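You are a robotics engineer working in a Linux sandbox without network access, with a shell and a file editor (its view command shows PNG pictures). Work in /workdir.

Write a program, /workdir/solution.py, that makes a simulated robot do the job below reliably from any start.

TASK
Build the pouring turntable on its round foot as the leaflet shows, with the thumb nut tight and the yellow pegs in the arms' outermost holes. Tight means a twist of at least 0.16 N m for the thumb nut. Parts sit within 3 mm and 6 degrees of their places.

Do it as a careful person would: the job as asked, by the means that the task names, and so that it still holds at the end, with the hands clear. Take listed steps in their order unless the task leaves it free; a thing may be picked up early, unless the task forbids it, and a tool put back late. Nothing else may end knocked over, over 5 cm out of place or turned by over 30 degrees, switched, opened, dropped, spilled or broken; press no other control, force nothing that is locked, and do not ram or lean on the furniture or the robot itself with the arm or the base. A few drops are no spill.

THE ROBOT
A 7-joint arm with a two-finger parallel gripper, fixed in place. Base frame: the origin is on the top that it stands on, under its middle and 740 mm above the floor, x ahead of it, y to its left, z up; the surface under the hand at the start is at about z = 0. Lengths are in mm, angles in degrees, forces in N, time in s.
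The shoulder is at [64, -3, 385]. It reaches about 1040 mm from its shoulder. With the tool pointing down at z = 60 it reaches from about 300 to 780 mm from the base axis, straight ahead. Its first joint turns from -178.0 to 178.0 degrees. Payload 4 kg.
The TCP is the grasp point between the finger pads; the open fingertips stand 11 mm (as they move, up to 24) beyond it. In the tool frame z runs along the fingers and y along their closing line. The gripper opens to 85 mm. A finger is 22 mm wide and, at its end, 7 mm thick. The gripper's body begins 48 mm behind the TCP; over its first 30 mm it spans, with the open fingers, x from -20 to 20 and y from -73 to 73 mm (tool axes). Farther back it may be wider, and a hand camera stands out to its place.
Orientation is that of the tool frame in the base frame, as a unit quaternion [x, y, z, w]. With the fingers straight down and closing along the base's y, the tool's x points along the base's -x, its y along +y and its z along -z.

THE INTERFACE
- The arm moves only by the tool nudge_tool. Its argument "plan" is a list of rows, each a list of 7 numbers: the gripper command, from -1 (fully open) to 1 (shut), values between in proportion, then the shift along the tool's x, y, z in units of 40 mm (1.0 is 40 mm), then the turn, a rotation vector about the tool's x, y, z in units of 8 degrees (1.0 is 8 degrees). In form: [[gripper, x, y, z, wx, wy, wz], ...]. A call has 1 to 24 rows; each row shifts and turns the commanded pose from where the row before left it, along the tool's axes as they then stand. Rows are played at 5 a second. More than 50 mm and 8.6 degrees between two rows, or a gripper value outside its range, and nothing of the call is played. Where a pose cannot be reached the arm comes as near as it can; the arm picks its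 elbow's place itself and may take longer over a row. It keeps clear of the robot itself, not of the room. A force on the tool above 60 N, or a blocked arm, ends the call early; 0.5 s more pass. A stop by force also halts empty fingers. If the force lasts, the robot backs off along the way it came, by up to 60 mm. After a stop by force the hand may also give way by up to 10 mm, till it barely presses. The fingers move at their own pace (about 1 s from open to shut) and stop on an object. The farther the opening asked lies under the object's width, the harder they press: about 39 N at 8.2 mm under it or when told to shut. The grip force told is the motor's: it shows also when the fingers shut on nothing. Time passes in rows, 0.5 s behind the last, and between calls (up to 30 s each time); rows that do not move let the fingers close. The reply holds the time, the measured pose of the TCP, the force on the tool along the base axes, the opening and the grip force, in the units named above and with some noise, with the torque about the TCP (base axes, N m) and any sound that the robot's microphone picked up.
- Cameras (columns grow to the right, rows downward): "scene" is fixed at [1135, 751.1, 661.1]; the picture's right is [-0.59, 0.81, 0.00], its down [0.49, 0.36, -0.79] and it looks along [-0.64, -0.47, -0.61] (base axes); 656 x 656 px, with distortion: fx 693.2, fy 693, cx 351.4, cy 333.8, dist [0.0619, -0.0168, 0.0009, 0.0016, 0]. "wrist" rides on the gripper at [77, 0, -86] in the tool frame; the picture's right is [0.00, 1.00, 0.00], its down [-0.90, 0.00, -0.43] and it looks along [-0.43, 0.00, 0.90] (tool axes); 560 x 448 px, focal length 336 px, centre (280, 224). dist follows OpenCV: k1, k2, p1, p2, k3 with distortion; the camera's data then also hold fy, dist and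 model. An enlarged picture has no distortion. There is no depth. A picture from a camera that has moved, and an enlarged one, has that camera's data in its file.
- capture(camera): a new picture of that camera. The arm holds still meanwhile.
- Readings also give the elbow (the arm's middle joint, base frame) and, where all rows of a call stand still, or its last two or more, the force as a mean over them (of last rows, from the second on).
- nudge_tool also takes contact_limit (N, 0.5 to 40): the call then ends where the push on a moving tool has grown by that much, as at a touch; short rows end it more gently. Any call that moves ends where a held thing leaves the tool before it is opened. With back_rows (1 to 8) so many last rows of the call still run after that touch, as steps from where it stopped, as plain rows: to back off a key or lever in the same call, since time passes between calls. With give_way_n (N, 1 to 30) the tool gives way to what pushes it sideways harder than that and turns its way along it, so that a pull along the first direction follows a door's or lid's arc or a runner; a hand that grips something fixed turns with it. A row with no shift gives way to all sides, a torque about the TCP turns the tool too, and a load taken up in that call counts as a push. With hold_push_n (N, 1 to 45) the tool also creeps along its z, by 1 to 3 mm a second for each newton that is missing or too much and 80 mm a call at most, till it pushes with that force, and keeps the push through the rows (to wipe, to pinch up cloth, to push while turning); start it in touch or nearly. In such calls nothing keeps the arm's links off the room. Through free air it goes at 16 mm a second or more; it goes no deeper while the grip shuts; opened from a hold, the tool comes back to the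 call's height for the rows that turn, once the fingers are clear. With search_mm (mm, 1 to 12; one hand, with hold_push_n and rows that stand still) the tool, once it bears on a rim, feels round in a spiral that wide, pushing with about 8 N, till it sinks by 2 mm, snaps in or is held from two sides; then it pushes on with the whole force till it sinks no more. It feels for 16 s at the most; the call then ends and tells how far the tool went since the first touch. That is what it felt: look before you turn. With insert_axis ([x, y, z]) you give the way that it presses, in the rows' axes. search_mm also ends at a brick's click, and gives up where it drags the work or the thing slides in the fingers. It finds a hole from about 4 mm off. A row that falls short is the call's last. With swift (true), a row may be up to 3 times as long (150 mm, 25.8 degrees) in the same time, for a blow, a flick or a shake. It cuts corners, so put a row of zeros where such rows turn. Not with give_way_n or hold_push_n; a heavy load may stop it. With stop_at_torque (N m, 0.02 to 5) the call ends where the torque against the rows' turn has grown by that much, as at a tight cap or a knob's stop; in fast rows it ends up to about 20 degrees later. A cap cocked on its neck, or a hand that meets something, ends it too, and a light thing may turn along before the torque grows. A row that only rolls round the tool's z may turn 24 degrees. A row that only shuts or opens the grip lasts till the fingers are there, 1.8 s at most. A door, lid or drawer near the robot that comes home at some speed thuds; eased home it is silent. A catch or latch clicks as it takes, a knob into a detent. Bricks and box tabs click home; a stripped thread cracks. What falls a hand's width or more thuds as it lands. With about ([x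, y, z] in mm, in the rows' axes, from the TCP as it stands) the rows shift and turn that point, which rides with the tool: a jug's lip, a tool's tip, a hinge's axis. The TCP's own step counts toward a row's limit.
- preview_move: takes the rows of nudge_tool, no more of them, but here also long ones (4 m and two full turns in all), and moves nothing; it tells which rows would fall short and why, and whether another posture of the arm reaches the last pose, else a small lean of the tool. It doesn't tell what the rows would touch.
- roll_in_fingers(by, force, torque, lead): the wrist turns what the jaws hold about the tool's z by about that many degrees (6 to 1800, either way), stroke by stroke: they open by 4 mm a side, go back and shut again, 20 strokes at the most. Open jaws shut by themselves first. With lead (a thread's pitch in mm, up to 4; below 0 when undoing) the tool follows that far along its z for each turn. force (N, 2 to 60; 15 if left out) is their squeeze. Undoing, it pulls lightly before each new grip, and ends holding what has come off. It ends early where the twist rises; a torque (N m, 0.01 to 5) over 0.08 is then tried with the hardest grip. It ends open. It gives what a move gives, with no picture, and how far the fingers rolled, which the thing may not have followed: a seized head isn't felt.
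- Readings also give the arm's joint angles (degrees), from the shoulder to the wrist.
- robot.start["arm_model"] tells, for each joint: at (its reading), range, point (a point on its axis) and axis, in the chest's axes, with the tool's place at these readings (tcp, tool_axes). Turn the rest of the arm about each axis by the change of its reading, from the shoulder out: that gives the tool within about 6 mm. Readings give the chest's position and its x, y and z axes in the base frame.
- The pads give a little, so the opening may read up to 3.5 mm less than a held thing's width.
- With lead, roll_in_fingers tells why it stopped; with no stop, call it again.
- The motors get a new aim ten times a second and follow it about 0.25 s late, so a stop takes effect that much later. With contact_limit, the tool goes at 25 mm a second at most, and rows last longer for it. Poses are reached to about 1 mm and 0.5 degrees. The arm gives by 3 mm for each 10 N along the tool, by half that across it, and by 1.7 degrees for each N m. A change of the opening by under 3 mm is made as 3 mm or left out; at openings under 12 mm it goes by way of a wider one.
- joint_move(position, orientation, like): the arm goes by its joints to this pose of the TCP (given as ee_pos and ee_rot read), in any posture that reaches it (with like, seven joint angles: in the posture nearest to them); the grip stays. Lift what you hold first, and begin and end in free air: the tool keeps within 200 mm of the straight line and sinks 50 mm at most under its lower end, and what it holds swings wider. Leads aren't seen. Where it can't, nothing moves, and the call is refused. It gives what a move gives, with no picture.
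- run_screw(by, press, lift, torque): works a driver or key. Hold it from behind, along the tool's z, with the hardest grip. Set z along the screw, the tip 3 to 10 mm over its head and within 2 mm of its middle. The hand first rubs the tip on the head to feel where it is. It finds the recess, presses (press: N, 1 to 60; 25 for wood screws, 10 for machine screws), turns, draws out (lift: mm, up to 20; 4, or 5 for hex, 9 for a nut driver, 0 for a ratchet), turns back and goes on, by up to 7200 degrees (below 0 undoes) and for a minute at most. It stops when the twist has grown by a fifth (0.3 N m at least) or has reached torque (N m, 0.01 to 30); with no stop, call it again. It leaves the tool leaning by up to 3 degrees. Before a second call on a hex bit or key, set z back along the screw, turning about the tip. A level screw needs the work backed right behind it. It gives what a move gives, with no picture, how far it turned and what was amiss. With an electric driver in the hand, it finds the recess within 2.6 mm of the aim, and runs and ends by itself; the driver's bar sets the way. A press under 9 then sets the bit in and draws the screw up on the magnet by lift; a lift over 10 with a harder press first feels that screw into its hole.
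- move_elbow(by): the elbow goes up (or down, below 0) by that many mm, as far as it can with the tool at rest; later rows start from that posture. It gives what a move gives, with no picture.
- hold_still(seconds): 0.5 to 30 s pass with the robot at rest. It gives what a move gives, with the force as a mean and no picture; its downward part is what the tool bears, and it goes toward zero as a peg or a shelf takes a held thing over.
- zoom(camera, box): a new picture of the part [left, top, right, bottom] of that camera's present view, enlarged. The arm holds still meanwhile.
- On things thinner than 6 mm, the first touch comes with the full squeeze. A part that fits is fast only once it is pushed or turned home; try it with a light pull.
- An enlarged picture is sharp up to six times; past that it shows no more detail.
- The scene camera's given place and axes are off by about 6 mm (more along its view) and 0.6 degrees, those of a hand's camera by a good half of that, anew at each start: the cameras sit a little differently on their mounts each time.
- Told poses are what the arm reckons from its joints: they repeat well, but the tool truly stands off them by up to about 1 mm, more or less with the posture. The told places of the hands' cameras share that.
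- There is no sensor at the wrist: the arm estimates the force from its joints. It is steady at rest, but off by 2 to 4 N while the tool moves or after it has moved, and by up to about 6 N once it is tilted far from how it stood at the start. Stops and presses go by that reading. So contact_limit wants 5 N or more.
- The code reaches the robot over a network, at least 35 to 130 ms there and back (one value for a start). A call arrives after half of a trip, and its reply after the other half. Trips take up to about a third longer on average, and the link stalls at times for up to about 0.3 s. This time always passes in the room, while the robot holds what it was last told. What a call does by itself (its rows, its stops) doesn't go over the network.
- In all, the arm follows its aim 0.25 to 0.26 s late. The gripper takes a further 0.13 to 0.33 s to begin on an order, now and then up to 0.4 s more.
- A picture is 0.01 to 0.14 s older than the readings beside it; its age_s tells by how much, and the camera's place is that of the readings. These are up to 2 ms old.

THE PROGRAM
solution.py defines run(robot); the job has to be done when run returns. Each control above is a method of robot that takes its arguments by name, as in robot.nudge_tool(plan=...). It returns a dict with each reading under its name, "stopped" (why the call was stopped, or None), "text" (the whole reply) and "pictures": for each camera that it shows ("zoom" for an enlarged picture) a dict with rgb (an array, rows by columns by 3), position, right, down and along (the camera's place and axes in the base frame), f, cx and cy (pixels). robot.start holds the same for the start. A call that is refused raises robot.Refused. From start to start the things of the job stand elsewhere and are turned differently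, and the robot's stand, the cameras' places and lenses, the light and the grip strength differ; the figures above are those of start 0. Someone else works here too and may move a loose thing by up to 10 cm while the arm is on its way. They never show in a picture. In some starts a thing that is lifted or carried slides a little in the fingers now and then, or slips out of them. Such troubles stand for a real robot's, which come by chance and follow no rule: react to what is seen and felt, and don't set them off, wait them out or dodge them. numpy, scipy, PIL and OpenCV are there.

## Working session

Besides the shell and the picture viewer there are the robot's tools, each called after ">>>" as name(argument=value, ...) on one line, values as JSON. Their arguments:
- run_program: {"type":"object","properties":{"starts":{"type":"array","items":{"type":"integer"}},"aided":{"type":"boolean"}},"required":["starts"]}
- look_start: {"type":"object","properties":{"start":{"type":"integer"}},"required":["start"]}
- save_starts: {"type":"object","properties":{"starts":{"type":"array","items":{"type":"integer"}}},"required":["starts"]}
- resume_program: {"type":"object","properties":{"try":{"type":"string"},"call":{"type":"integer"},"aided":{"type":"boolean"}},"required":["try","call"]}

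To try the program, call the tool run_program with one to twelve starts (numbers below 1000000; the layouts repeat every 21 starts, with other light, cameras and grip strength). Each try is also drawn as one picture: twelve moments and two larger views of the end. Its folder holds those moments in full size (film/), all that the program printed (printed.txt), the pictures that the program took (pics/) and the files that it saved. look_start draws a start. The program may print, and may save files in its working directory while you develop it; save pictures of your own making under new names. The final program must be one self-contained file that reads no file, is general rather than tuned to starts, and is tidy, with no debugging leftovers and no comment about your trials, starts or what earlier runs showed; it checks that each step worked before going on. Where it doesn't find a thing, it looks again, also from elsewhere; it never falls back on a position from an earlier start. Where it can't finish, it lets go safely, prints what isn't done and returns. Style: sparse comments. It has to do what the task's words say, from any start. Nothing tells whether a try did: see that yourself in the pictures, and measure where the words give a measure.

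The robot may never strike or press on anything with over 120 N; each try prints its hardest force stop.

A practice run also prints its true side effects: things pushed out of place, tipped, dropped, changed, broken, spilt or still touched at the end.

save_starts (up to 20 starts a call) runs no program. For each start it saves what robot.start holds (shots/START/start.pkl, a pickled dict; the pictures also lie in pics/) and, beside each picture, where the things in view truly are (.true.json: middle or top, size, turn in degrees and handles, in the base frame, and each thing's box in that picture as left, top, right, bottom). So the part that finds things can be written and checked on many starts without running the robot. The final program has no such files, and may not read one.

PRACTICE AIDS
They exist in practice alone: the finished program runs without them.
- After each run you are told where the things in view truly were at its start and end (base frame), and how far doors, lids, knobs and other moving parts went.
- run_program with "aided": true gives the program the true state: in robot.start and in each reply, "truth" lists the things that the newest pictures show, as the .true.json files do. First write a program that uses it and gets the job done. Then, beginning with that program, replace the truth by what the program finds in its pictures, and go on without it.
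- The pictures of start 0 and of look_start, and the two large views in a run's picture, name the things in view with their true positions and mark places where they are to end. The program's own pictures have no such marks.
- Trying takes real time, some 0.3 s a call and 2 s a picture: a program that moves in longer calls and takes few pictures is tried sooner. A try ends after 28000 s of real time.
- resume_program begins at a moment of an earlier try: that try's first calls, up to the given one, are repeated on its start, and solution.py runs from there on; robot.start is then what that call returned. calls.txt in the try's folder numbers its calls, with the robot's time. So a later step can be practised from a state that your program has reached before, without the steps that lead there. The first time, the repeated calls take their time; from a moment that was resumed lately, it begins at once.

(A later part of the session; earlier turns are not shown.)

>>> run_program(starts=[12,13,14,15,16,17,18,19], aided=true)

```text
start 12: the program ran to its end; ended at 574 s after 380 calls; force stops 0; side effects: sp knob is still touched; picture: runs/026_start12/film.png
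truly, at the start (base frame, mm): turntable foot middle [436.0, 264.0, 52.0], turned 149.0 degrees; brass spacer middle [242.0, 386.0, 15.0], turned 171.0 degrees; thrust bearing middle [232.0, 317.0, 15.0], turned 171.0 degrees; turntable hub middle [218.0, 228.0, 27.0], turned -169.0 degrees; drip guard middle [91.0, 252.0, 16.0], turned -179.0 degrees; short turntable arm middle [746.0, 307.0, 15.0], turned -95.0 degrees; long turntable arm middle [825.0, 300.0, 15.0], turned -95.0 degrees; steel washer middle [157.0, 404.0, 19.0], turned 171.0 degrees; canvas peg middle [658.0, 404.0, 34.0], turned 175.0 degrees; canvas peg middle [653.0, 344.0, 34.0], turned 175.0 degrees; canvas peg middle [649.0, 284.0, 34.0], turned 175.0 degrees; canvas peg middle [644.0, 224.0, 34.0], turned 175.0 degrees; thumb nut middle [73.0, 401.0, 16.0], turned 171.0 degrees; turntable leaflet middle [435.0, -65.0, 133.0], turned -174.0 degrees
truly, at the end (base frame, mm): turntable foot middle [436.0, 264.0, 52.0], turned 149.0 degrees; drip guard middle [437.0, 264.0, 68.0], turned 170.0 degrees; short turntable arm middle [437.0, 264.0, 81.0], turned -100.0 degrees; long turntable arm middle [437.0, 264.0, 81.0], turned 170.0 degrees; steel washer middle [436.0, 264.0, 89.0], turned -146.0 degrees; canvas peg middle [658.0, 404.0, 34.0], turned 175.0 degrees; canvas peg middle [653.0, 344.0, 34.0], turned 175.0 degrees; canvas peg middle [649.0, 284.0, 34.0], turned 175.0 degrees; canvas peg middle [644.0, 224.0, 34.0], turned 175.0 degrees; thumb nut middle [226.0, 289.0, 241.0], turned -68.0 degrees; parts board middle [134.0, 301.0, 9.0], turned 173.0 degrees; turntable leaflet middle [435.0, -65.0, 133.0], turned -174.0 degrees
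thumb nut: the hand did not get there (out of reach)
thumb nut: the hand did not get there (out of reach)
thumb nut: the hand did not get there (out of reach)
thumb nut: the hand did not get there (out of reach)
thumb nut: the hand did not get there (out of reach)
thumb nut: the hand did not get there (out of reach)
thumb nut: the hand did not get there (out of reach)
thumb nut: the hand did not get there (out of reach)
thumb nut: the hand did not get there (out of reach)
thumb nut: the hand did not get there (out of reach)
thumb nut: the hand did not get there (out of reach)
thumb nut: the hand did not get there (out of reach)
thumb nut: the hand did not get there (out of reach)
thumb nut: the hand did not get there (out of reach)
thumb nut: the hand did not get there (out of reach)
thumb nut: the hand did not get there (out of reach)
thumb nut: the hand did not get there (out of reach)
thumb nut: the hand did not get there (out of reach)
thumb nut: the hand did not get there (out of reach)
DROPTEST [('steel washer', True), ('steel washer', True), ('thumb nut', True), ('thumb nut', False)]

start 13: the program ran to its end; ended at 1136 s after 469 calls; force stops 0; side effects: sp short is still touched; picture: runs/026_start13/film.png
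truly, at the start (base frame, mm): turntable foot middle [462.0, 256.0, 52.0], turned 151.0 degrees; brass spacer middle [242.0, 399.0, 15.0], turned 171.0 degrees; thrust bearing middle [231.0, 330.0, 15.0], turned 171.0 degrees; turntable hub middle [218.0, 241.0, 27.0], turned -169.0 degrees; drip guard middle [90.0, 265.0, 16.0], turned -179.0 degrees; short turntable arm middle [782.0, 252.0, 15.0], turned -85.0 degrees; long turntable arm middle [861.0, 258.0, 15.0], turned -85.0 degrees; steel washer middle [156.0, 417.0, 19.0], turned 171.0 degrees; canvas peg middle [680.0, 334.0, 34.0], turned -175.0 degrees; canvas peg middle [684.0, 274.0, 34.0], turned -175.0 degrees; canvas peg middle [689.0, 215.0, 34.0], turned -175.0 degrees; canvas peg middle [694.0, 155.0, 34.0], turned -175.0 degrees; thumb nut middle [72.0, 415.0, 16.0], turned 171.0 degrees; turntable leaflet middle [445.0, -62.0, 133.0], turned -178.0 degrees
truly, at the end (base frame, mm): turntable foot middle [462.0, 256.0, 52.0], turned 151.0 degrees; turntable hub middle [462.0, 256.0, 69.0], turned 172.0 degrees; drip guard middle [461.0, 256.0, 68.0], turned 172.0 degrees; short turntable arm middle [436.0, 259.0, 191.0], turned -51.0 degrees; long turntable arm middle [861.0, 258.0, 15.0], turned -85.0 degrees; steel washer middle [156.0, 417.0, 19.0], turned 171.0 degrees; canvas peg middle [680.0, 334.0, 34.0], turned -175.0 degrees; canvas peg middle [684.0, 274.0, 34.0], turned -175.0 degrees; canvas peg middle [689.0, 215.0, 34.0], turned -175.0 degrees; canvas peg middle [694.0, 155.0, 34.0], turned -175.0 degrees; thumb nut middle [72.0, 415.0, 16.0], turned 171.0 degrees; turntable leaflet middle [445.0, -62.0, 133.0], turned -178.0 degrees; parts board middle [772.0, 251.0,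 12.0], turned -175.0 degrees; parts board middle [143.0, 313.0, 9.0], turned 171.0 degrees
short arm: the hand did not get there (stopped in row 3: the force on the tool changed by as much as was asked; the commanded pose now lies on the row's line, as far along as the tool got)
short arm: the hand did not get there (out of reach)
short arm: the hand did not get there (stopped in row 3: the force on the tool changed by as much as was asked; the commanded pose now lies on the row's line, as far along as the tool got)
short arm: the short arm was not found
short arm: the short arm was not found
short arm: the hand did not get there (out of reach)
short arm: the hand did not get there (out of reach)
short arm: the hand did not get there (out of reach)
short arm: the hand did not get there (out of reach)
short arm: the hand did not get there (out of reach)
short arm: the hand did not get there (out of reach)
short arm: the hand did not get there (out of reach)
short arm: the hand did not get there (out of reach)
short arm: the hand did not get there (out of reach)
short arm: the hand did not get there (out of reach)
short arm: the hand did not get there (out of reach)
short arm: the hand did not get there (out of reach)
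short arm: the hand did not get there (out of reach)
short arm: the hand did not get there (out of reach)
short arm: the hand did not get there (out of reach)
short arm: the hand did not get there (out of reach)
short arm: the hand did not get there (out of reach)
short arm: the hand did not get there (out of reach)
DROPTEST [('short arm', True), ('short arm', False)]

start 14: the program ran to its end; ended at 1286 s after 501 calls; force stops 0; side effects: sp short was dropped, not set down; sp long was dropped, not set down; picture: runs/026_start14/film.png
truly, at the start (base frame, mm): turntable foot middle [413.0, 251.0, 52.0], turned -161.0 degrees; brass spacer middle [238.0, 416.0, 15.0], turned -180.0 degrees; thrust bearing middle [238.0, 346.0, 15.0], turned -180.0 degrees; turntable hub middle [238.0, 256.0, 27.0], turned -160.0 degrees; drip guard middle [108.0, 261.0, 16.0], turned -170.0 degrees; short turntable arm middle [759.0, 255.0, 15.0], turned -94.0 degrees; long turntable arm middle [839.0, 249.0, 15.0], turned -94.0 degrees; steel washer middle [151.0, 421.0, 19.0], turned -180.0 degrees; canvas peg middle [671.0, 351.0, 34.0], turned 176.0 degrees; canvas peg middle [667.0, 291.0, 34.0], turned 176.0 degrees; canvas peg middle [663.0, 231.0, 34.0], turned 176.0 degrees; canvas peg middle [659.0, 171.0, 34.0], turned 176.0 degrees; thumb nut middle [68.0, 406.0, 16.0], turned -180.0 degrees; turntable leaflet middle [408.0, -50.0, 133.0], turned -178.0 degrees; parts board middle [153.0, 316.0, 9.0], turned -180.0 degrees; parts board middle [749.0, 256.0, 12.0], turned 176.0 degrees
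truly, at the end (base frame, mm): turntable foot middle [413.0, 251.0, 52.0], turned -161.0 degrees; turntable hub middle [413.0, 252.0, 69.0], turned -100.0 degrees; drip guard middle [412.0, 252.0, 68.0], turned 170.0 degrees; short turntable arm middle [413.0, 252.0, 81.0], turned -100.0 degrees; long turntable arm middle [413.0, 252.0, 81.0], turned 170.0 degrees; steel washer middle [151.0, 421.0, 19.0], turned -180.0 degrees; canvas peg middle [671.0, 351.0, 34.0], turned 176.0 degrees; canvas peg middle [667.0, 291.0, 34.0], turned 176.0 degrees; canvas peg middle [650.0, 266.0, 32.0], turned -50.0 degrees; canvas peg middle [659.0, 171.0, 34.0], turned 176.0 degrees; thumb nut middle [68.0, 406.0, 16.0], turned -180.0 degrees; parts board middle [153.0, 316.0, 9.0], turned -180.0 degrees; turntable leaflet middle [408.0, -50.0, 133.0], turned -178.0 degrees; parts board middle [749.0, 256.0, 12.0], turned 176.0 degrees
long arm: the long arm was not found
DROPTEST [('short arm', True), ('short arm', True), ('long arm', True), ('long arm', True), ('long arm', True), ('long arm', True)]

start 15: the program ran to its end; ended at 849 s after 447 calls; force stops 0; side effects: none; picture: runs/026_start15/film.png
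truly, at the start (base frame, mm): turntable foot middle [466.0, 225.0, 52.0], turned 173.0 degrees; brass spacer middle [257.0, 396.0, 15.0], turned 172.0 degrees; thrust bearing middle [247.0, 327.0, 15.0], turned 172.0 degrees; turntable hub middle [235.0, 238.0, 27.0], turned -168.0 degrees; drip guard middle [107.0, 260.0, 16.0], turned -178.0 degrees; short turntable arm middle [783.0, 282.0, 15.0], turned -80.0 degrees; long turntable arm middle [862.0, 296.0, 15.0], turned -80.0 degrees; steel washer middle [171.0, 413.0, 19.0], turned 172.0 degrees; canvas peg middle [674.0, 354.0, 34.0], turned -170.0 degrees; canvas peg middle [684.0, 295.0, 34.0], turned -170.0 degrees; canvas peg middle [695.0, 236.0, 34.0], turned -170.0 degrees; canvas peg middle [706.0, 177.0, 34.0], turned -170.0 degrees; thumb nut middle [87.0, 409.0, 16.0], turned 172.0 degrees; turntable leaflet middle [493.0, -71.0, 133.0], turned -165.0 degrees; parts board middle [773.0, 280.0, 12.0], turned -170.0 degrees
truly, at the end (base frame, mm): turntable foot middle [466.0, 225.0, 52.0], turned 173.0 degrees; turntable hub middle [466.0, 225.0, 69.0], turned -106.0 degrees; drip guard middle [467.0, 225.0, 68.0], turned 164.0 degrees; short turntable arm middle [706.0, 236.0, 15.0], turned -79.0 degrees; long turntable arm middle [837.0, 292.0, 15.0], turned -79.0 degrees; steel washer middle [171.0, 413.0, 19.0], turned 172.0 degrees; canvas peg middle [648.0, 348.0, 34.0], turned -169.0 degrees; canvas peg middle [659.0, 289.0, 34.0], turned -169.0 degrees; canvas peg middle [670.0, 230.0, 34.0], turned -169.0 degrees; canvas peg middle [681.0, 171.0, 34.0], turned -169.0 degrees; thumb nut middle [87.0, 409.0, 16.0], turned 172.0 degrees; parts board middle [748.0, 275.0, 12.0],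 turned -169.0 degrees; turntable leaflet middle [493.0, -71.0, 133.0], turned -165.0 degrees
 as the tool got)
short arm: the hand did not get there (stopped in row 3: the force on the tool changed by as much as was asked; the commanded pose now lies on the row's line, as far along as the tool got)
short arm: the fingers met something beside the short arm
short arm: the hand did not get there (stopped in row 3: the force on the tool changed by as much as was asked; the commanded pose now lies on the row's line, as far along as the tool got)
short arm: the hand did not get there (out of reach)
short arm: the hand did not get there (stopped in row 3: the force on the tool changed by as much as was asked; the commanded pose now lies on the row's line, as far along as the tool got)
short arm: the hand did not get there (stopped in row 3: the force on the tool changed by as much as was asked; the commanded pose now lies on the row's line, as far along as the tool got)
short arm: the hand did not get there (out of reach)
short arm: the hand did not get there (stopped in row 3: the force on the tool changed by as much as was asked; the commanded pose now lies on the row's line, as far along as the tool got)
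short arm: the hand did not get there (stopped in row 3: the force on the tool changed by as much as was asked; the commanded pose now lies on the row's line, as far along as the tool got)
short arm: the fingers met something beside the short arm
short arm: the fingers met something beside the short arm
short arm: the hand did not get there (stopped in row 3: the force on the tool changed by as much as was asked; the commanded pose now lies on the row's line, as far along as the tool got)
short arm: the hand did not get there (stopped in row 3: the force on the tool changed by as much as was asked; the commanded pose now lies on the row's line, as far along as the tool got)
short arm: the fingers met something beside the short arm
short arm: the hand did not get there (stopped in row 3: the force on the tool changed by as much as was asked; the commanded pose now lies on the row's line, as far along as the tool got)
short arm: the hand did not get there (stopped in row 3: the force on the tool changed by as much as was asked; the commanded pose now lies on the row's line, as far along as the tool got)
short arm: the hand did not get there (out of reach)
short arm: the hand did not get there (stopped in row 3: the force on the tool changed by as much as was asked; the commanded pose now lies on the row's line, as far along as the tool got)
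DROPTEST []

start 16: the program ran to its end; ended at 352 s after 229 calls; force stops 0; side effects: sp spacer is still touched; picture: runs/026_start16/film.png
truly, at the start (base frame, mm): turntable foot middle [447.0, 201.0, 52.0], turned 159.0 degrees; brass spacer middle [246.0, 377.0, 15.0], turned 166.0 degrees; thrust bearing middle [230.0, 309.0, 15.0], turned 166.0 degrees; turntable hub middle [208.0, 222.0, 27.0], turned -174.0 degrees; drip guard middle [83.0, 257.0, 16.0], turned 176.0 degrees; short turntable arm middle [752.0, 269.0, 15.0], turned -82.0 degrees; long turntable arm middle [831.0, 280.0, 15.0], turned -82.0 degrees; steel washer middle [163.0, 403.0, 19.0], turned 166.0 degrees; canvas peg middle [646.0, 346.0, 34.0], turned -172.0 degrees; canvas peg middle [654.0, 286.0, 34.0], turned -172.0 degrees; canvas peg middle [662.0, 227.0, 34.0], turned -172.0 degrees; canvas peg middle [670.0, 167.0, 34.0], turned -172.0 degrees; thumb nut middle [78.0, 408.0, 16.0], turned 166.0 degrees; turntable leaflet middle [455.0, -40.0, 133.0], turned -175.0 degrees; parts board middle [742.0, 268.0, 12.0], turned -172.0 degrees
truly, at the end (base frame, mm): turntable foot middle [447.0, 201.0, 52.0], turned 159.0 degrees; brass spacer middle [230.0, 356.0, 180.0], turned -74.0 degrees; thrust bearing middle [230.0, 309.0, 15.0], turned 166.0 degrees; turntable hub middle [208.0, 222.0, 27.0], turned -174.0 degrees; drip guard middle [83.0, 257.0, 16.0], turned 176.0 degrees; short turntable arm middle [752.0, 269.0, 15.0], turned -82.0 degrees; long turntable arm middle [831.0, 280.0, 15.0], turned -82.0 degrees; steel washer middle [163.0, 403.0, 19.0], turned 166.0 degrees; canvas peg middle [646.0, 346.0, 34.0], turned -172.0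 degrees; canvas peg middle [654.0, 286.0, 34.0], turned -172.0 degrees; canvas peg middle [662.0, 227.0, 34.0], turned -172.0 degrees; canvas peg middle [670.0, 167.0, 34.0], turned -172.0 degrees; thumb nut middle [78.0, 408.0, 16.0], turned 166.0 degrees; parts board middle [140.0, 300.0, 9.0], turned 166.0 degrees
brass spacer: the hand did not get there (out of reach)
brass spacer: the hand did not get there (out of reach)
brass spacer: the hand did not get there (out of reach)
brass spacer: the hand did not get there (out of reach)
brass spacer: the hand did not get there (out of reach)
brass spacer: the hand did not get there (out of reach)
brass spacer: the hand did not get there (out of reach)
brass spacer: the hand did not get there (out of reach)
brass spacer: the hand did not get there (out of reach)
brass spacer: the hand did not get there (out of reach)
brass spacer: the hand did not get there (out of reach)
brass spacer: the hand did not get there (out of reach)
brass spacer: the hand did not get there (out of reach)
brass spacer: the hand did not get there (out of reach)
brass spacer: the hand did not get there (out of reach)
brass spacer: the hand did not get there (out of reach)
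brass spacer: the hand did not get there (out of reach)
brass spacer: the hand did not get there (out of reach)
brass spacer: the hand did not get there (out of reach)
brass spacer: the hand did not get there (out of reach)
brass spacer: the hand did not get there (out of reach)
DROPTEST [('brass spacer', True), ('brass spacer', True), ('brass spacer', False)]

start 17: the program ran to its end; ended at 1295 s after 658 calls; force stops 0; side effects: none; picture: runs/026_start17/film.png
truly, at the start (base frame, mm): turntable foot middle [435.0, 223.0, 52.0], turned 172.0 degrees; brass spacer middle [267.0, 424.0, 15.0], turned -179.0 degrees; thrust bearing middle [268.0, 354.0, 15.0], turned -179.0 degrees; turntable hub middle [270.0, 264.0, 27.0], turned -159.0 degrees; drip guard middle [140.0, 266.0, 16.0], turned -169.0 degrees; short turntable arm middle [739.0, 257.0, 15.0], turned -80.0 degrees; long turntable arm middle [818.0, 271.0, 15.0], turned -80.0 degrees; steel washer middle [180.0, 427.0, 19.0], turned -179.0 degrees; canvas peg middle [630.0, 329.0, 34.0], turned -170.0 degrees; canvas peg middle [641.0, 270.0, 34.0], turned -170.0 degrees; canvas peg middle [651.0, 211.0, 34.0], turned -170.0 degrees; canvas peg middle [662.0, 152.0, 34.0], turned -170.0 degrees; thumb nut middle [97.0, 410.0, 16.0], turned -179.0 degrees; turntable leaflet middle [428.0, -75.0, 133.0], turned -174.0 degrees; parts board middle [730.0, 255.0, 12.0], turned -170.0 degrees; parts board middle [184.0, 322.0, 9.0], turned -179.0 degrees
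truly, at the end (base frame, mm): turntable foot middle [435.0, 223.0, 52.0], turned 172.0 degrees; turntable hub middle [435.0, 223.0, 70.0], turned -104.0 degrees; drip guard middle [435.0, 223.0, 68.0], turned 166.0 degrees; short turntable arm middle [435.0, 223.0, 81.0], turned -104.0 degrees; long turntable arm middle [432.0, 224.0, 85.0], turned 168.0 degrees; steel washer middle [336.0, 269.0, 2.0], turned 41.0 degrees; canvas peg middle [630.0, 329.0, 34.0], turned -170.0 degrees; canvas peg middle [641.0, 270.0, 34.0], turned -170.0 degrees; canvas peg middle [651.0, 211.0, 34.0], turned -170.0 degrees; canvas peg middle [662.0, 152.0, 34.0], turned -170.0 degrees; parts board middle [184.0, 322.0, 9.0], turned -179.0 degrees; parts board middle [730.0, 255.0, 12.0], turned -170.0 degrees; turntable leaflet middle [428.0, -75.0, 133.0], turned -174.0 degrees
was seen
steel washer: the fingers met something beside the steel washer
steel washer: the fingers missed the steel washer
steel washer: the hand did not get there (stopped in row 3: the force on the tool changed by as much as was asked; the commanded pose now lies on the row's line, as far along as the tool got)
steel washer: the fingers met something beside the steel washer
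steel washer: the hand did not get there (stopped in row 3: the force on the tool changed by as much as was asked; the commanded pose now lies on the row's line, as far along as the tool got)
steel washer: the fingers met something beside the steel washer
steel washer: the fingers met something beside the steel washer
steel washer: the hand did not get there (out of reach)
steel washer: the hand did not get there (stopped in row 13: the force on the tool changed by as much as was asked; the commanded pose now lies on the row's line, as far along as the tool got)
steel washer: the hand did not get there (stopped in row 11: the force on the tool changed by as much as was asked; the commanded pose now lies on the row's line, as far along as the tool got)
steel washer: the hand did not get there (stopped in row 11: the force on the tool changed by as much as was asked; the commanded pose now lies on the row's line, as far along as the tool got)
steel washer: the hand did not get there (out of reach)
steel washer: the hand did not get there (stopped in row 2: the force on the tool changed by as much as was asked; the commanded pose now lies on the row's line, as far along as the tool got)
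steel washer: the steel washer is not where it was seen
steel washer: the hand did not get there (stopped in row 13: the force on the tool changed by as much as was asked; the commanded pose now lies on the row's line, as far along as the tool got)
steel washer: the hand did not get there (stopped in row 11: the force on the tool changed by as much as was asked; the commanded pose now lies on the row's line, as far along as the tool got)
steel washer: the fingers met something beside the steel washer
steel washer: the hand did not get there (stopped in row 14: the force on the tool changed by as much as was asked; the commanded pose now lies on the row's line, as far along as the tool got)
steel washer: the hand did not get there (out of reach)
steel washer: the hand did not get there (out of reach)
DROPTEST [('steel washer', True), ('steel washer', True), ('steel washer', True), ('steel washer', False)]

start 18: the program crashed; ended at 956 s after 303 calls; force stops 0; side effects: none; picture: runs/026_start18/film.png
truly, at the start (base frame, mm): turntable foot middle [413.0, 253.0, 52.0], turned 155.0 degrees; brass spacer middle [227.0, 408.0, 15.0], turned 178.0 degrees; thrust bearing middle [225.0, 338.0, 15.0], turned 178.0 degrees; turntable hub middle [222.0, 249.0, 27.0], turned -162.0 degrees; drip guard middle [92.0, 258.0, 16.0], turned -172.0 degrees; short turntable arm middle [756.0, 269.0, 15.0], turned -96.0 degrees; long turntable arm middle [836.0, 260.0, 15.0], turned -96.0 degrees; steel washer middle [140.0, 416.0, 19.0], turned 178.0 degrees; canvas peg middle [672.0, 368.0, 34.0], turned 174.0 degrees; canvas peg middle [665.0, 309.0, 34.0], turned 174.0 degrees; canvas peg middle [659.0, 249.0, 34.0], turned 174.0 degrees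; canvas peg middle [652.0, 189.0, 34.0], turned 174.0 degrees; thumb nut middle [57.0, 404.0, 16.0], turned 178.0 degrees; turntable leaflet middle [382.0, -41.0, 133.0], turned -172.0 degrees
truly, at the end (base frame, mm): turntable foot middle [413.0, 253.0, 52.0], turned 155.0 degrees; thrust bearing middle [413.0, 253.0, 46.0], turned 169.0 degrees; turntable hub middle [590.0, 112.0, 15.0], turned -163.0 degrees; drip guard middle [92.0, 258.0, 16.0], turned -172.0 degrees; short turntable arm middle [756.0, 269.0, 15.0], turned -96.0 degrees; long turntable arm middle [836.0, 260.0, 15.0], turned -96.0 degrees; steel washer middle [140.0, 416.0, 19.0], turned 178.0 degrees; canvas peg middle [672.0, 368.0, 34.0], turned 174.0 degrees; canvas peg middle [665.0, 309.0, 34.0], turned 174.0 degrees; canvas peg middle [659.0, 249.0, 34.0], turned 174.0 degrees; canvas peg middle [652.0, 189.0, 34.0], turned 174.0 degrees; thumb nut middle [57.0, 404.0, 16.0], turned 178.0 degrees; parts board middle [139.0, 311.0, 9.0], turned 178.0 degrees; turntable leaflet middle [382.0, -42.0, 133.0], turned -172.0 degrees
le "solution.py", line 1748, in _install2
    return _install(self, shape)
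  File "solution.py", line 1662, in install
    if self.advance(shape, attempt):
       ~~~~~~~~~~~~^^^^^^^^^^^^^^^^
  File "solution.py", line 1641, in advance
    self.pick(shape, part)
    ~~~~~~~~~^^^^^^^^^^^^^
  File "solution.py", line 1362, in pick
    part = self.find(shape) if part is None else part
           ~~~~~~~~~^^^^^^^
  File "solution.py", line 1160, in find
    part = self.close_look(shape, guess)
  File "solution.py", line 1115, in close_look
    fallen = self.measure_fallen(shape, match.pose if match.score > 0.55 else guess)
  File "solution.py", line 1095, in measure_fallen
    match = locate_fallen(views, shape, guess, 25)
  File "solution.py", line 1772, in locate_fallen
    m = _lf(views, shape, guess, reach)
  File "solution.py", line 613, in locate_fallen
    match = views[0].fit(whole(shape), match.pose, (5, 5, 5), (8, 8, 8), reach=1.2, others=views[1:])
  File "solution.py", line 1716, in _fit2
    m = _fit(self, shape, T, *a, **k)
  File "solution.py", line 569, in fit
    sights, *more = zip(*(view._sight(shape, placed(x), span) for view in (self, *others)))
                    ~~~^^^^^^^^^^^^^^^^^^^^^^^^^^^^^^^^^^^^^^^^^^^^^^^^^^^^^^^^^^^^^^^^^^^^
  File "solution.py", line 569, in <genexpr>
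    sights, *more = zip(*(view._sight(shape, placed(x), span) for view in (self, *others)))
                          ~~~~~~~~~~~^^^^^^^^^^^^^^^^^^^^^^^^
  File "solution.py", line 548, in _sight
    edges, normals, visible, found = self._edges(apply(T, points), tangents @ T[:3, :3].T, reach)
                                     ~~~~~~~~~~~^^^^^^^^^^^^^^^^^^^^^^^^^^^^^^^^^^^^^^^^^^^^^^^^^
  File "solution.py", line 529, in _edges
    profile = sum(self.sample(self.tones, lines + s * along[:, None]) for s in (-1.5, 0, 1.5)) / 3
              ~~~^^^^^^^^^^^^^^^^^^^^^^^^^^^^^^^^^^^^^^^^^^^^^^^^^^^^^^^^^^^^^^^^^^^^^^^^^^^^^
  File "solution.py", line 529, in <genexpr>
    profile = sum(self.sample(self.tones, lines + s * along[:, None]) for s in (-1.5, 0, 1.5)) / 3
                  ~~~~~~~~~~~^^^^^^^^^^^^^^^^^^^^^^^^^^^^^^^^^^^^^^^^
  File "solution.py", line 431, in sample
    return cv2.remap(image, pixels[..., 0], pixels[..., 1], cv2.INTER_LINEAR)
           ~~~~~~~~~^^^^^^^^^^^^^^^^^^^^^^^^^^^^^^^^^^^^^^^^^^^^^^^^^^^^^^^^^
cv2.error: OpenCV(4.12.0) /io/opencv/modules/imgproc/src/imgwarp.cpp:1703: error: (-215:Assertion failed) !_map1.empty() in function 'remap'

start 19: the program ran to its end; ended at 548 s after 322 calls; force stops 0; side effects: none; picture: runs/026_start19/film.png
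truly, at the start (base frame, mm): turntable foot middle [434.0, 231.0, 52.0], turned -171.0 degrees; brass spacer middle [209.0, 412.0, 15.0], turned 180.0 degrees; thrust bearing middle [209.0, 342.0, 15.0], turned 180.0 degrees; turntable hub middle [209.0, 252.0, 27.0], turned -160.0 degrees; drip guard middle [79.0, 257.0, 16.0], turned -170.0 degrees; short turntable arm middle [749.0, 277.0, 15.0], turned -83.0 degrees; long turntable arm middle [829.0, 287.0, 15.0], turned -83.0 degrees; steel washer middle [122.0, 417.0, 19.0], turned 180.0 degrees; canvas peg middle [645.0, 356.0, 34.0], turned -173.0 degrees; canvas peg middle [652.0, 296.0, 34.0], turned -173.0 degrees; canvas peg middle [659.0, 237.0, 34.0], turned -173.0 degrees; canvas peg middle [665.0, 177.0, 34.0], turned -173.0 degrees; thumb nut middle [39.0, 403.0, 16.0], turned 180.0 degrees; turntable leaflet middle [416.0, -70.0, 133.0], turned -167.0 degrees; parts board middle [740.0, 276.0, 12.0], turned -173.0 degrees; parts board middle [124.0, 312.0, 9.0], turned 180.0 degrees
truly, at the end (base frame, mm): turntable foot middle [434.0, 231.0, 52.0], turned -171.0 degrees; drip guard middle [434.0, 232.0, 68.0], turned 153.0 degrees; short turntable arm middle [434.0, 231.0, 81.0], turned -116.0 degrees; long turntable arm middle [434.0, 231.0, 81.0], turned 153.0 degrees; steel washer middle [434.0, 232.0, 89.0], turned 121.0 degrees; canvas peg middle [645.0, 356.0, 34.0], turned -173.0 degrees; canvas peg middle [510.0, 174.0, 9.0], turned -9.0 degrees; canvas peg middle [387.0, 134.0, 9.0], turned 170.0 degrees; canvas peg middle [550.0, 71.0, 9.0], turned -45.0 degrees; thumb nut middle [39.0, 403.0, 16.0], turned 180.0 degrees; parts board middle [740.0, 276.0, 12.0], turned -173.0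 degrees; turntable leaflet middle [416.0, -70.0, 133.0], turned -167.0 degrees; parts board middle [124.0, 312.0, 9.0], turned 180.0 degrees
brass spacer: the hand did not get there (stopped in row 4: the held thing left the tool; the commanded pose is now the measured one)
peg: the hand did not get there (stopped in row 9: the force on the tool changed by as much as was asked; the commanded pose now lies on the row's line, as far along as the tool got)
peg: the hand did not get there (stopped in row 9: the force on the tool changed by as much as was asked; the commanded pose now lies on the row's line, as far along as the tool got)
peg: the hand did not get there (stopped in row 12: the force on the tool changed by as much as was asked; the commanded pose now lies on the row's line, as far along as the tool got)
peg: there is no room for the hand at the peg
peg: there is no room for the hand at the peg
peg: there is no room for the hand at the peg
DROPTEST [('peg', True), ('peg', True), ('peg', False)]
```

```bash
cd /workdir; cat > dev/lg.sh <<'E'
#!/bin/sh
# lg.sh run pattern before after : context round the first match
grep -vE '^\s+(scan|fit|\[v)' runs/$1/log.txt | sed -e 's/the force on the tool changed by as much as was asked.*/FORCE/; s/out of reach, approached as far as the arm can/REACH/' | grep -m${5:-1} -B$3 -A$4 -E "$2" | cut -c1-235
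E
chmod +x dev/lg.sh; echo == 15; dev/lg.sh 026_start15 'install short' 0 34; echo == 16; dev/lg.sh 026_start16 'PRINT' 9 8; echo == 12; dev/lg.sh 026_start12 'PRINT' 9 6
```

```text
== 15
* ==== install short arm state_4.pkl t 156.3
  >> t 163.8 [784.2, 250.6, 94.1] yaw 101 F [-0.9, 0.8, 1.0] w 85.2 j [14, 79, -24, 24, 25, 69, 75] 
  >> t 165.7 [785.7, 249.1, 65.0] yaw 100 F [-1.4, 0.6, 0.1] w 42.4 j [14, 81, -24, 25, 25, 65, 75] 
  >> t 166.9 [785.2, 248.8, 63.5] yaw 100 F [0.7, 0.7, -0.3] w 42.4 j [14, 81, -24, 26, 25, 64, 74] 
  >> t 168.3 [785.5, 248.9, 41.9] yaw 100 F [0.8, -0.3, 1.0] w 42.4 j [14, 83, -23, 25, 25, 63, 74] 
  >> t 169.5 [785.9, 249.2, 35.4] yaw 100 F [1.0, 1.7, 3.4] w 42.4 j [14, 84, -23, 25, 25, 63, 74] 
  >> t 171.1 [785.9, 248.5, 34.2] yaw 100 F [-1.0, 0.6, -0.3] w 0.0 j [14, 84, -23, 24, 25, 63, 74] 
* picked short arm 0.0 [ 0.41 -0.41 -0.  ] lean 9.5 bend 62.1 part [783.6 281.7  21. ] room 10.3 held lean 9
  >> t 172.6 [785.6, 249.1, 35.2] yaw 100 F [-0.5, -0.3, 1.8] w 42.4 j [14, 84, -23, 24, 25, 63, 74] 
  >> t 173.7 [785.3, 248.8, 65.0] yaw 100 F [-0.5, 0.5, 1.4] w 42.4 j [14, 81, -23, 25, 25, 65, 74] 
PRINT short arm: the fingers missed the short arm
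  >> t 174.4 [785.5, 248.9, 64.3] yaw 100 F [-0.5, 0.6, 1.1] w 42.4 j [14, 81, -23, 25, 25, 65, 74] 
  >> t 176.2 [780.6, 247.9, 174.5] yaw 100 F [1.3, -0.2, 0.8] w 42.4 j [14, 73, -24, 24, 24, 74, 75] 
  >> t 180.8 [801.4, 284.8, 91.3] yaw 10 F [0.4, 0.3, 0.6] w 60.4 j [18, 75, -14, 35, 21, 53, -20] 
  >> t 182.8 [816.8, 286.6, 47.1] yaw 10 F [0.3, 0.6, -1.0] w 60.4 j [19, 83, -14, 25, 20, 54, -18] 
  >> t 184.3 [816.4, 287.9, 32.6] yaw 10 F [0.3, 0.8, 1.9] w 60.4 j [19, 84, -13, 24, 20, 54, -18] 
  >> t 185.6 [789.9, 283.5, 33.8] yaw 10 F [-0.2, -0.4, 1.5] w 60.4 j [19, 78, -12, 39, 21, 45, -22] 
  >> t 186.8 [797.8, 284.5, 82.9] yaw 10 F [-0.4, -0.3, 2.2] w 60.4 j [19, 75, -13, 37, 20, 51, -20] 
  >> t 191.8 [766.7, 246.1, 94.8] yaw 100 F [0.2, 0.0, -0.1] w 85.2 j [14, 79, -26, 25, 27, 71, 74] 
  >> t 197.9 [712.8, 206.7, 175.1] yaw -68 F [0.6, 0.0, 0.4] w 85.2 j [15, 67, -7, 35, 7, 79, -87] 
  >> t 200.6 [695.5, 192.5, 175.0] yaw -129 F [0.7, 1.6, 0.2] w 85.2 j [17, 60, 2, 48, -2, 70, -144] 
  >> t 206.0 [681.9, 301.5, 175.2] yaw 62 F [0.7, -0.2, 0.3] w 85.2 j [18, 68, -29, 36, 27, 79, 26] 
  >> t 209.2 [677.0, 346.3, 175.5] yaw 141 F [0.7, 0.2, 1.9] w 85.2 j [22, 73, -39, 26, 38, 85, 102] 
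* fallen short arm v [39, 40] middle [736.  247.7  18.6] tilt 137 toward 8 low -2.6 score 0.15 [0.21 0.35]
  >> t 219.2 [560.3, 320.6, 324.8] yaw 90 F [0.9, 0.2, 0.5] w 85.2 j [17, 47, -36, 57, 26, 82, 42] 
  >> t 222.2 [229.2, 340.2, 324.9] yaw 90 F [0.6, -0.8, 0.3] w 85.2 j [29, 20, -45, 104, 16, 61, 9] 
* flat [([735.0, 242.0, 21.0], 0.65), ([740.0, 210.0, 21.0], 0.36)]
  >> t 234.2 [729.0, 273.1, 95.3] yaw -79 F [0.5, 0.3, 0.5] w 85.2 j [23, 77, 5, 25, -5, 75, -100] 
  >> t 235.4 [728.7, 272.9, 94.8] yaw -79 F [0.8, 0.0, -0.4] w 85.2 j [23, 77, 5, 26, -5, 75, -99] 
  >> t 237.6 [720.8, 269.7, 173.7] yaw -79 F [-0.1, 0.2, 0.1] w 37.6 j [23, 70, 5, 27, -5, 81, -99] 
  >> t 243.4 [729.0, 274.2, 64.8] yaw -79 F [-1.2, 0.3, 1.4] w 37.6 j [23, 80, 5, 25, -5, 74, -99] 
  >> t 244.7 [729.5, 273.5, 63.9] yaw -79 F [-0.3, 0.5, 0.4] w 37.6 j [23, 80, 5, 24, -5, 74, -99] 
  >> t 246.1 [730.5, 273.8, 46.1] yaw -79 F [-2.1, -0.1, 4.8] w 37.9 j [23, 82, 5, 23, -5, 73, -99] 
  >> t 247.2 [730.3, 274.0, 46.2] yaw -79 F [-0.4, -0.3, 1.0] w 37.9 j [23, 82, 5, 24, -5, 73, -99] !! ["stopped in row 3: FORCE
  >> t 248.2 [730.3, 274.1, 48.5] yaw -79 F [-0.6, 0.3, -0.1] w 37.6 j [23, 81, 5, 24, -5, 72, -99] 
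== 16
  >> t 108.6 [400.9, 459.1, 94.4] yaw 53 F [3.0, -0.6, 0.9] w 54.5 j [64, 56, 20, 79, -23, 48, 16] 
  >> t 114.3 [387.7, 349.4, 174.7] yaw -97 F [0.9, -0.3, -0.5] w 85.2 j [81, 50, 58, 99, -49, 59, -101] 
  >> t 115.2 [387.7, 349.4, 174.6] yaw -97 F [0.8, -0.3, -0.6] w 85.2 j [81, 50, 58, 99, -49, 59, -101] 
  >> t 118.2 [488.5, 392.3, 175.5] yaw -37 F [3.1, -2.1, 1.0] w 85.2 j [64, 55, 44, 75, -39, 65, -53] 
* fallen brass spacer v [18, 19] middle [401.  459.4  10.9] tilt 90 toward 44 low -0.9 score 0.83 [0.95 0.7 ]
  >> t 123.3 [423.4, 477.0, 171.8] yaw 44 F [0.2, -1.9, 2.3] w 34.5 j [56, 73, 25, 26, -24, 104, -1] 
  >> t 125.3 [435.1, 491.5, 148.0] yaw 44 F [0.4, -1.1, 0.1] w 34.5 j [51, 84, 24, 2, -26, 115, -7] !! ['REACH: row 4 (row 4: joint 4 at its end (1 is at the shoulder); short by 9.0 mm and 0.0 degrees)']
  >> t 126.1 [435.0, 491.6, 147.9] yaw 44 F [0.4, -1.1, 0.1] w 34.5 j [51, 84, 24, 2, -26, 115, -7] 
  >> t 129.5 [436.6, 494.4, 140.8] yaw 45 F [1.7, -0.5, 3.3] w 34.5 j [51, 85, 34, 1, -36, 114, -7] 
PRINT brass spacer: the hand did not get there (out of reach)
  >> t 130.5 [436.9, 494.4, 141.1] yaw 45 F [2.4, -0.6, 1.9] w 34.5 j [51, 85, 34, 1, -36, 114, -7] 
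  >> t 131.8 [422.5, 476.7, 172.5] yaw 45 F [2.1, 0.5, -0.9] w 34.5 j [58, 73, 35, 27, -33, 105, 1] 
  >> t 137.3 [392.1, 354.0, 174.7] yaw -96 F [2.7, 0.0, 0.9] w 85.2 j [84, 55, 67, 98, -56, 66, -96] 
  >> t 138.1 [392.2, 354.1, 174.8] yaw -96 F [2.7, 0.0, 0.8] w 85.2 j [84, 55, 67, 98, -56, 66, -96] 
  >> t 139.2 [392.2, 354.1, 174.8] yaw -96 F [2.7, 0.0, 0.9] w 85.2 j [84, 55, 67, 98, -56, 66, -96] 
  >> t 141.0 [284.9, 240.7, 259.4] yaw -96 F [3.3, -0.3, -0.3] w 85.2 j [104, 36, 85, 122, -42, 61, -93] 
  >> t 146.4 [285.3, 240.6, 260.0] yaw 47 F [1.5, -0.4, -0.6] w 85.2 j [43, 14, -4, 120, 1, 44, -1] 
  >> t 151.2 [392.8, 354.8, 175.0] yaw -97 F [-0.3, 0.1, 0.4] w 85.2 j [65, 41, 29, 97, -26, 48, -120] 
== 12
* flat [([293.0, 332.0, 23.0], 0.88), ([354.0, 343.0, 101.0], 0.46)]
  >> t 390.1 [292.7, 332.9, 175.4] yaw 85 F [-0.3, 1.1, -1.0] w 60.5 j [32, 37, -32, 111, 30, 40, 1] 
  >> t 395.8 [284.3, 220.9, 175.3] yaw -95 F [1.5, 0.6, 0.4] w 85.1 j [57, 25, 16, 129, -16, 26, -122] 
  >> t 396.8 [284.3, 220.9, 175.1] yaw -95 F [1.5, 0.7, 0.4] w 85.1 j [56, 25, 16, 129, -16, 26, -122] 
  >> t 400.6 [404.5, 319.3, 175.2] yaw -6 F [-2.0, -0.5, -1.7] w 85.1 j [37, 38, -8, 99, 7, 43, -54] 
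* fallen thumb nut v [75, 76] middle [294.9 330.2   7.1] tilt 179 toward -123 low -0.1 score 0.77 [0.76 0.78]
  >> t 406.4 [296.6, 416.4, 175.8] yaw -90 F [-0.8, -1.4, -1.6] w 40.3 j [76, 77, 23, 34, 0, 117, -150] !! ['REACH: row 18 (row 18: joint 6 at its end (1 is at the shoulder); short by 6.0 mm and 4.0 degrees)']
  >> t 407.3 [296.9, 416.1, 175.5] yaw -90 F [-0.8, -1.4, -1.6] w 40.3 j [76, 77, 23, 34, 0, 117, -150] 
  >> t 408.2 [298.3, 418.6, 167.8] yaw -90 F [-0.6, 2.3, -0.7] w 40.3 j [77, 79, 28, 33, -3, 117, -148] !! ['REACH: row 1 (row 1: joint 6 at its end (1 is at the shoulder); short by 9.0 mm and 1.0 degrees)']
PRINT thumb nut: the hand did not get there (out of reach)
  >> t 409.1 [298.3, 418.6, 168.0] yaw -90 F [-0.6, 2.3, -0.6] w 40.3 j [77, 79, 28, 33, -3, 117, -148] 
  >> t 409.9 [297.3, 418.4, 175.7] yaw -90 F [-2.1, -1.1, -0.8] w 40.3 j [76, 77, 23, 34, 0, 117, -150] 
  >> t 413.1 [283.6, 220.7, 175.4] yaw -95 F [0.2, 0.4, -1.0] w 85.1 j [59, 25, 19, 129, -17, 27, -122] 
  >> t 414.8 [283.7, 220.8, 175.3] yaw -95 F [0.3, 0.4, -0.9] w 85.1 j [59, 25, 19, 129, -17, 27, -122] 
  >> t 418.6 [404.2, 318.0, 175.6] yaw -6 F [-0.6, -0.4, 0.2] w 85.1 j [39, 37, -5, 100, 5, 42, -52] 
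* fallen thumb nut v [78, 79] middle [294.9 330.    7.1] tilt 179 toward -138 low -0.1 score 0.77 [0.76 0.78]
```

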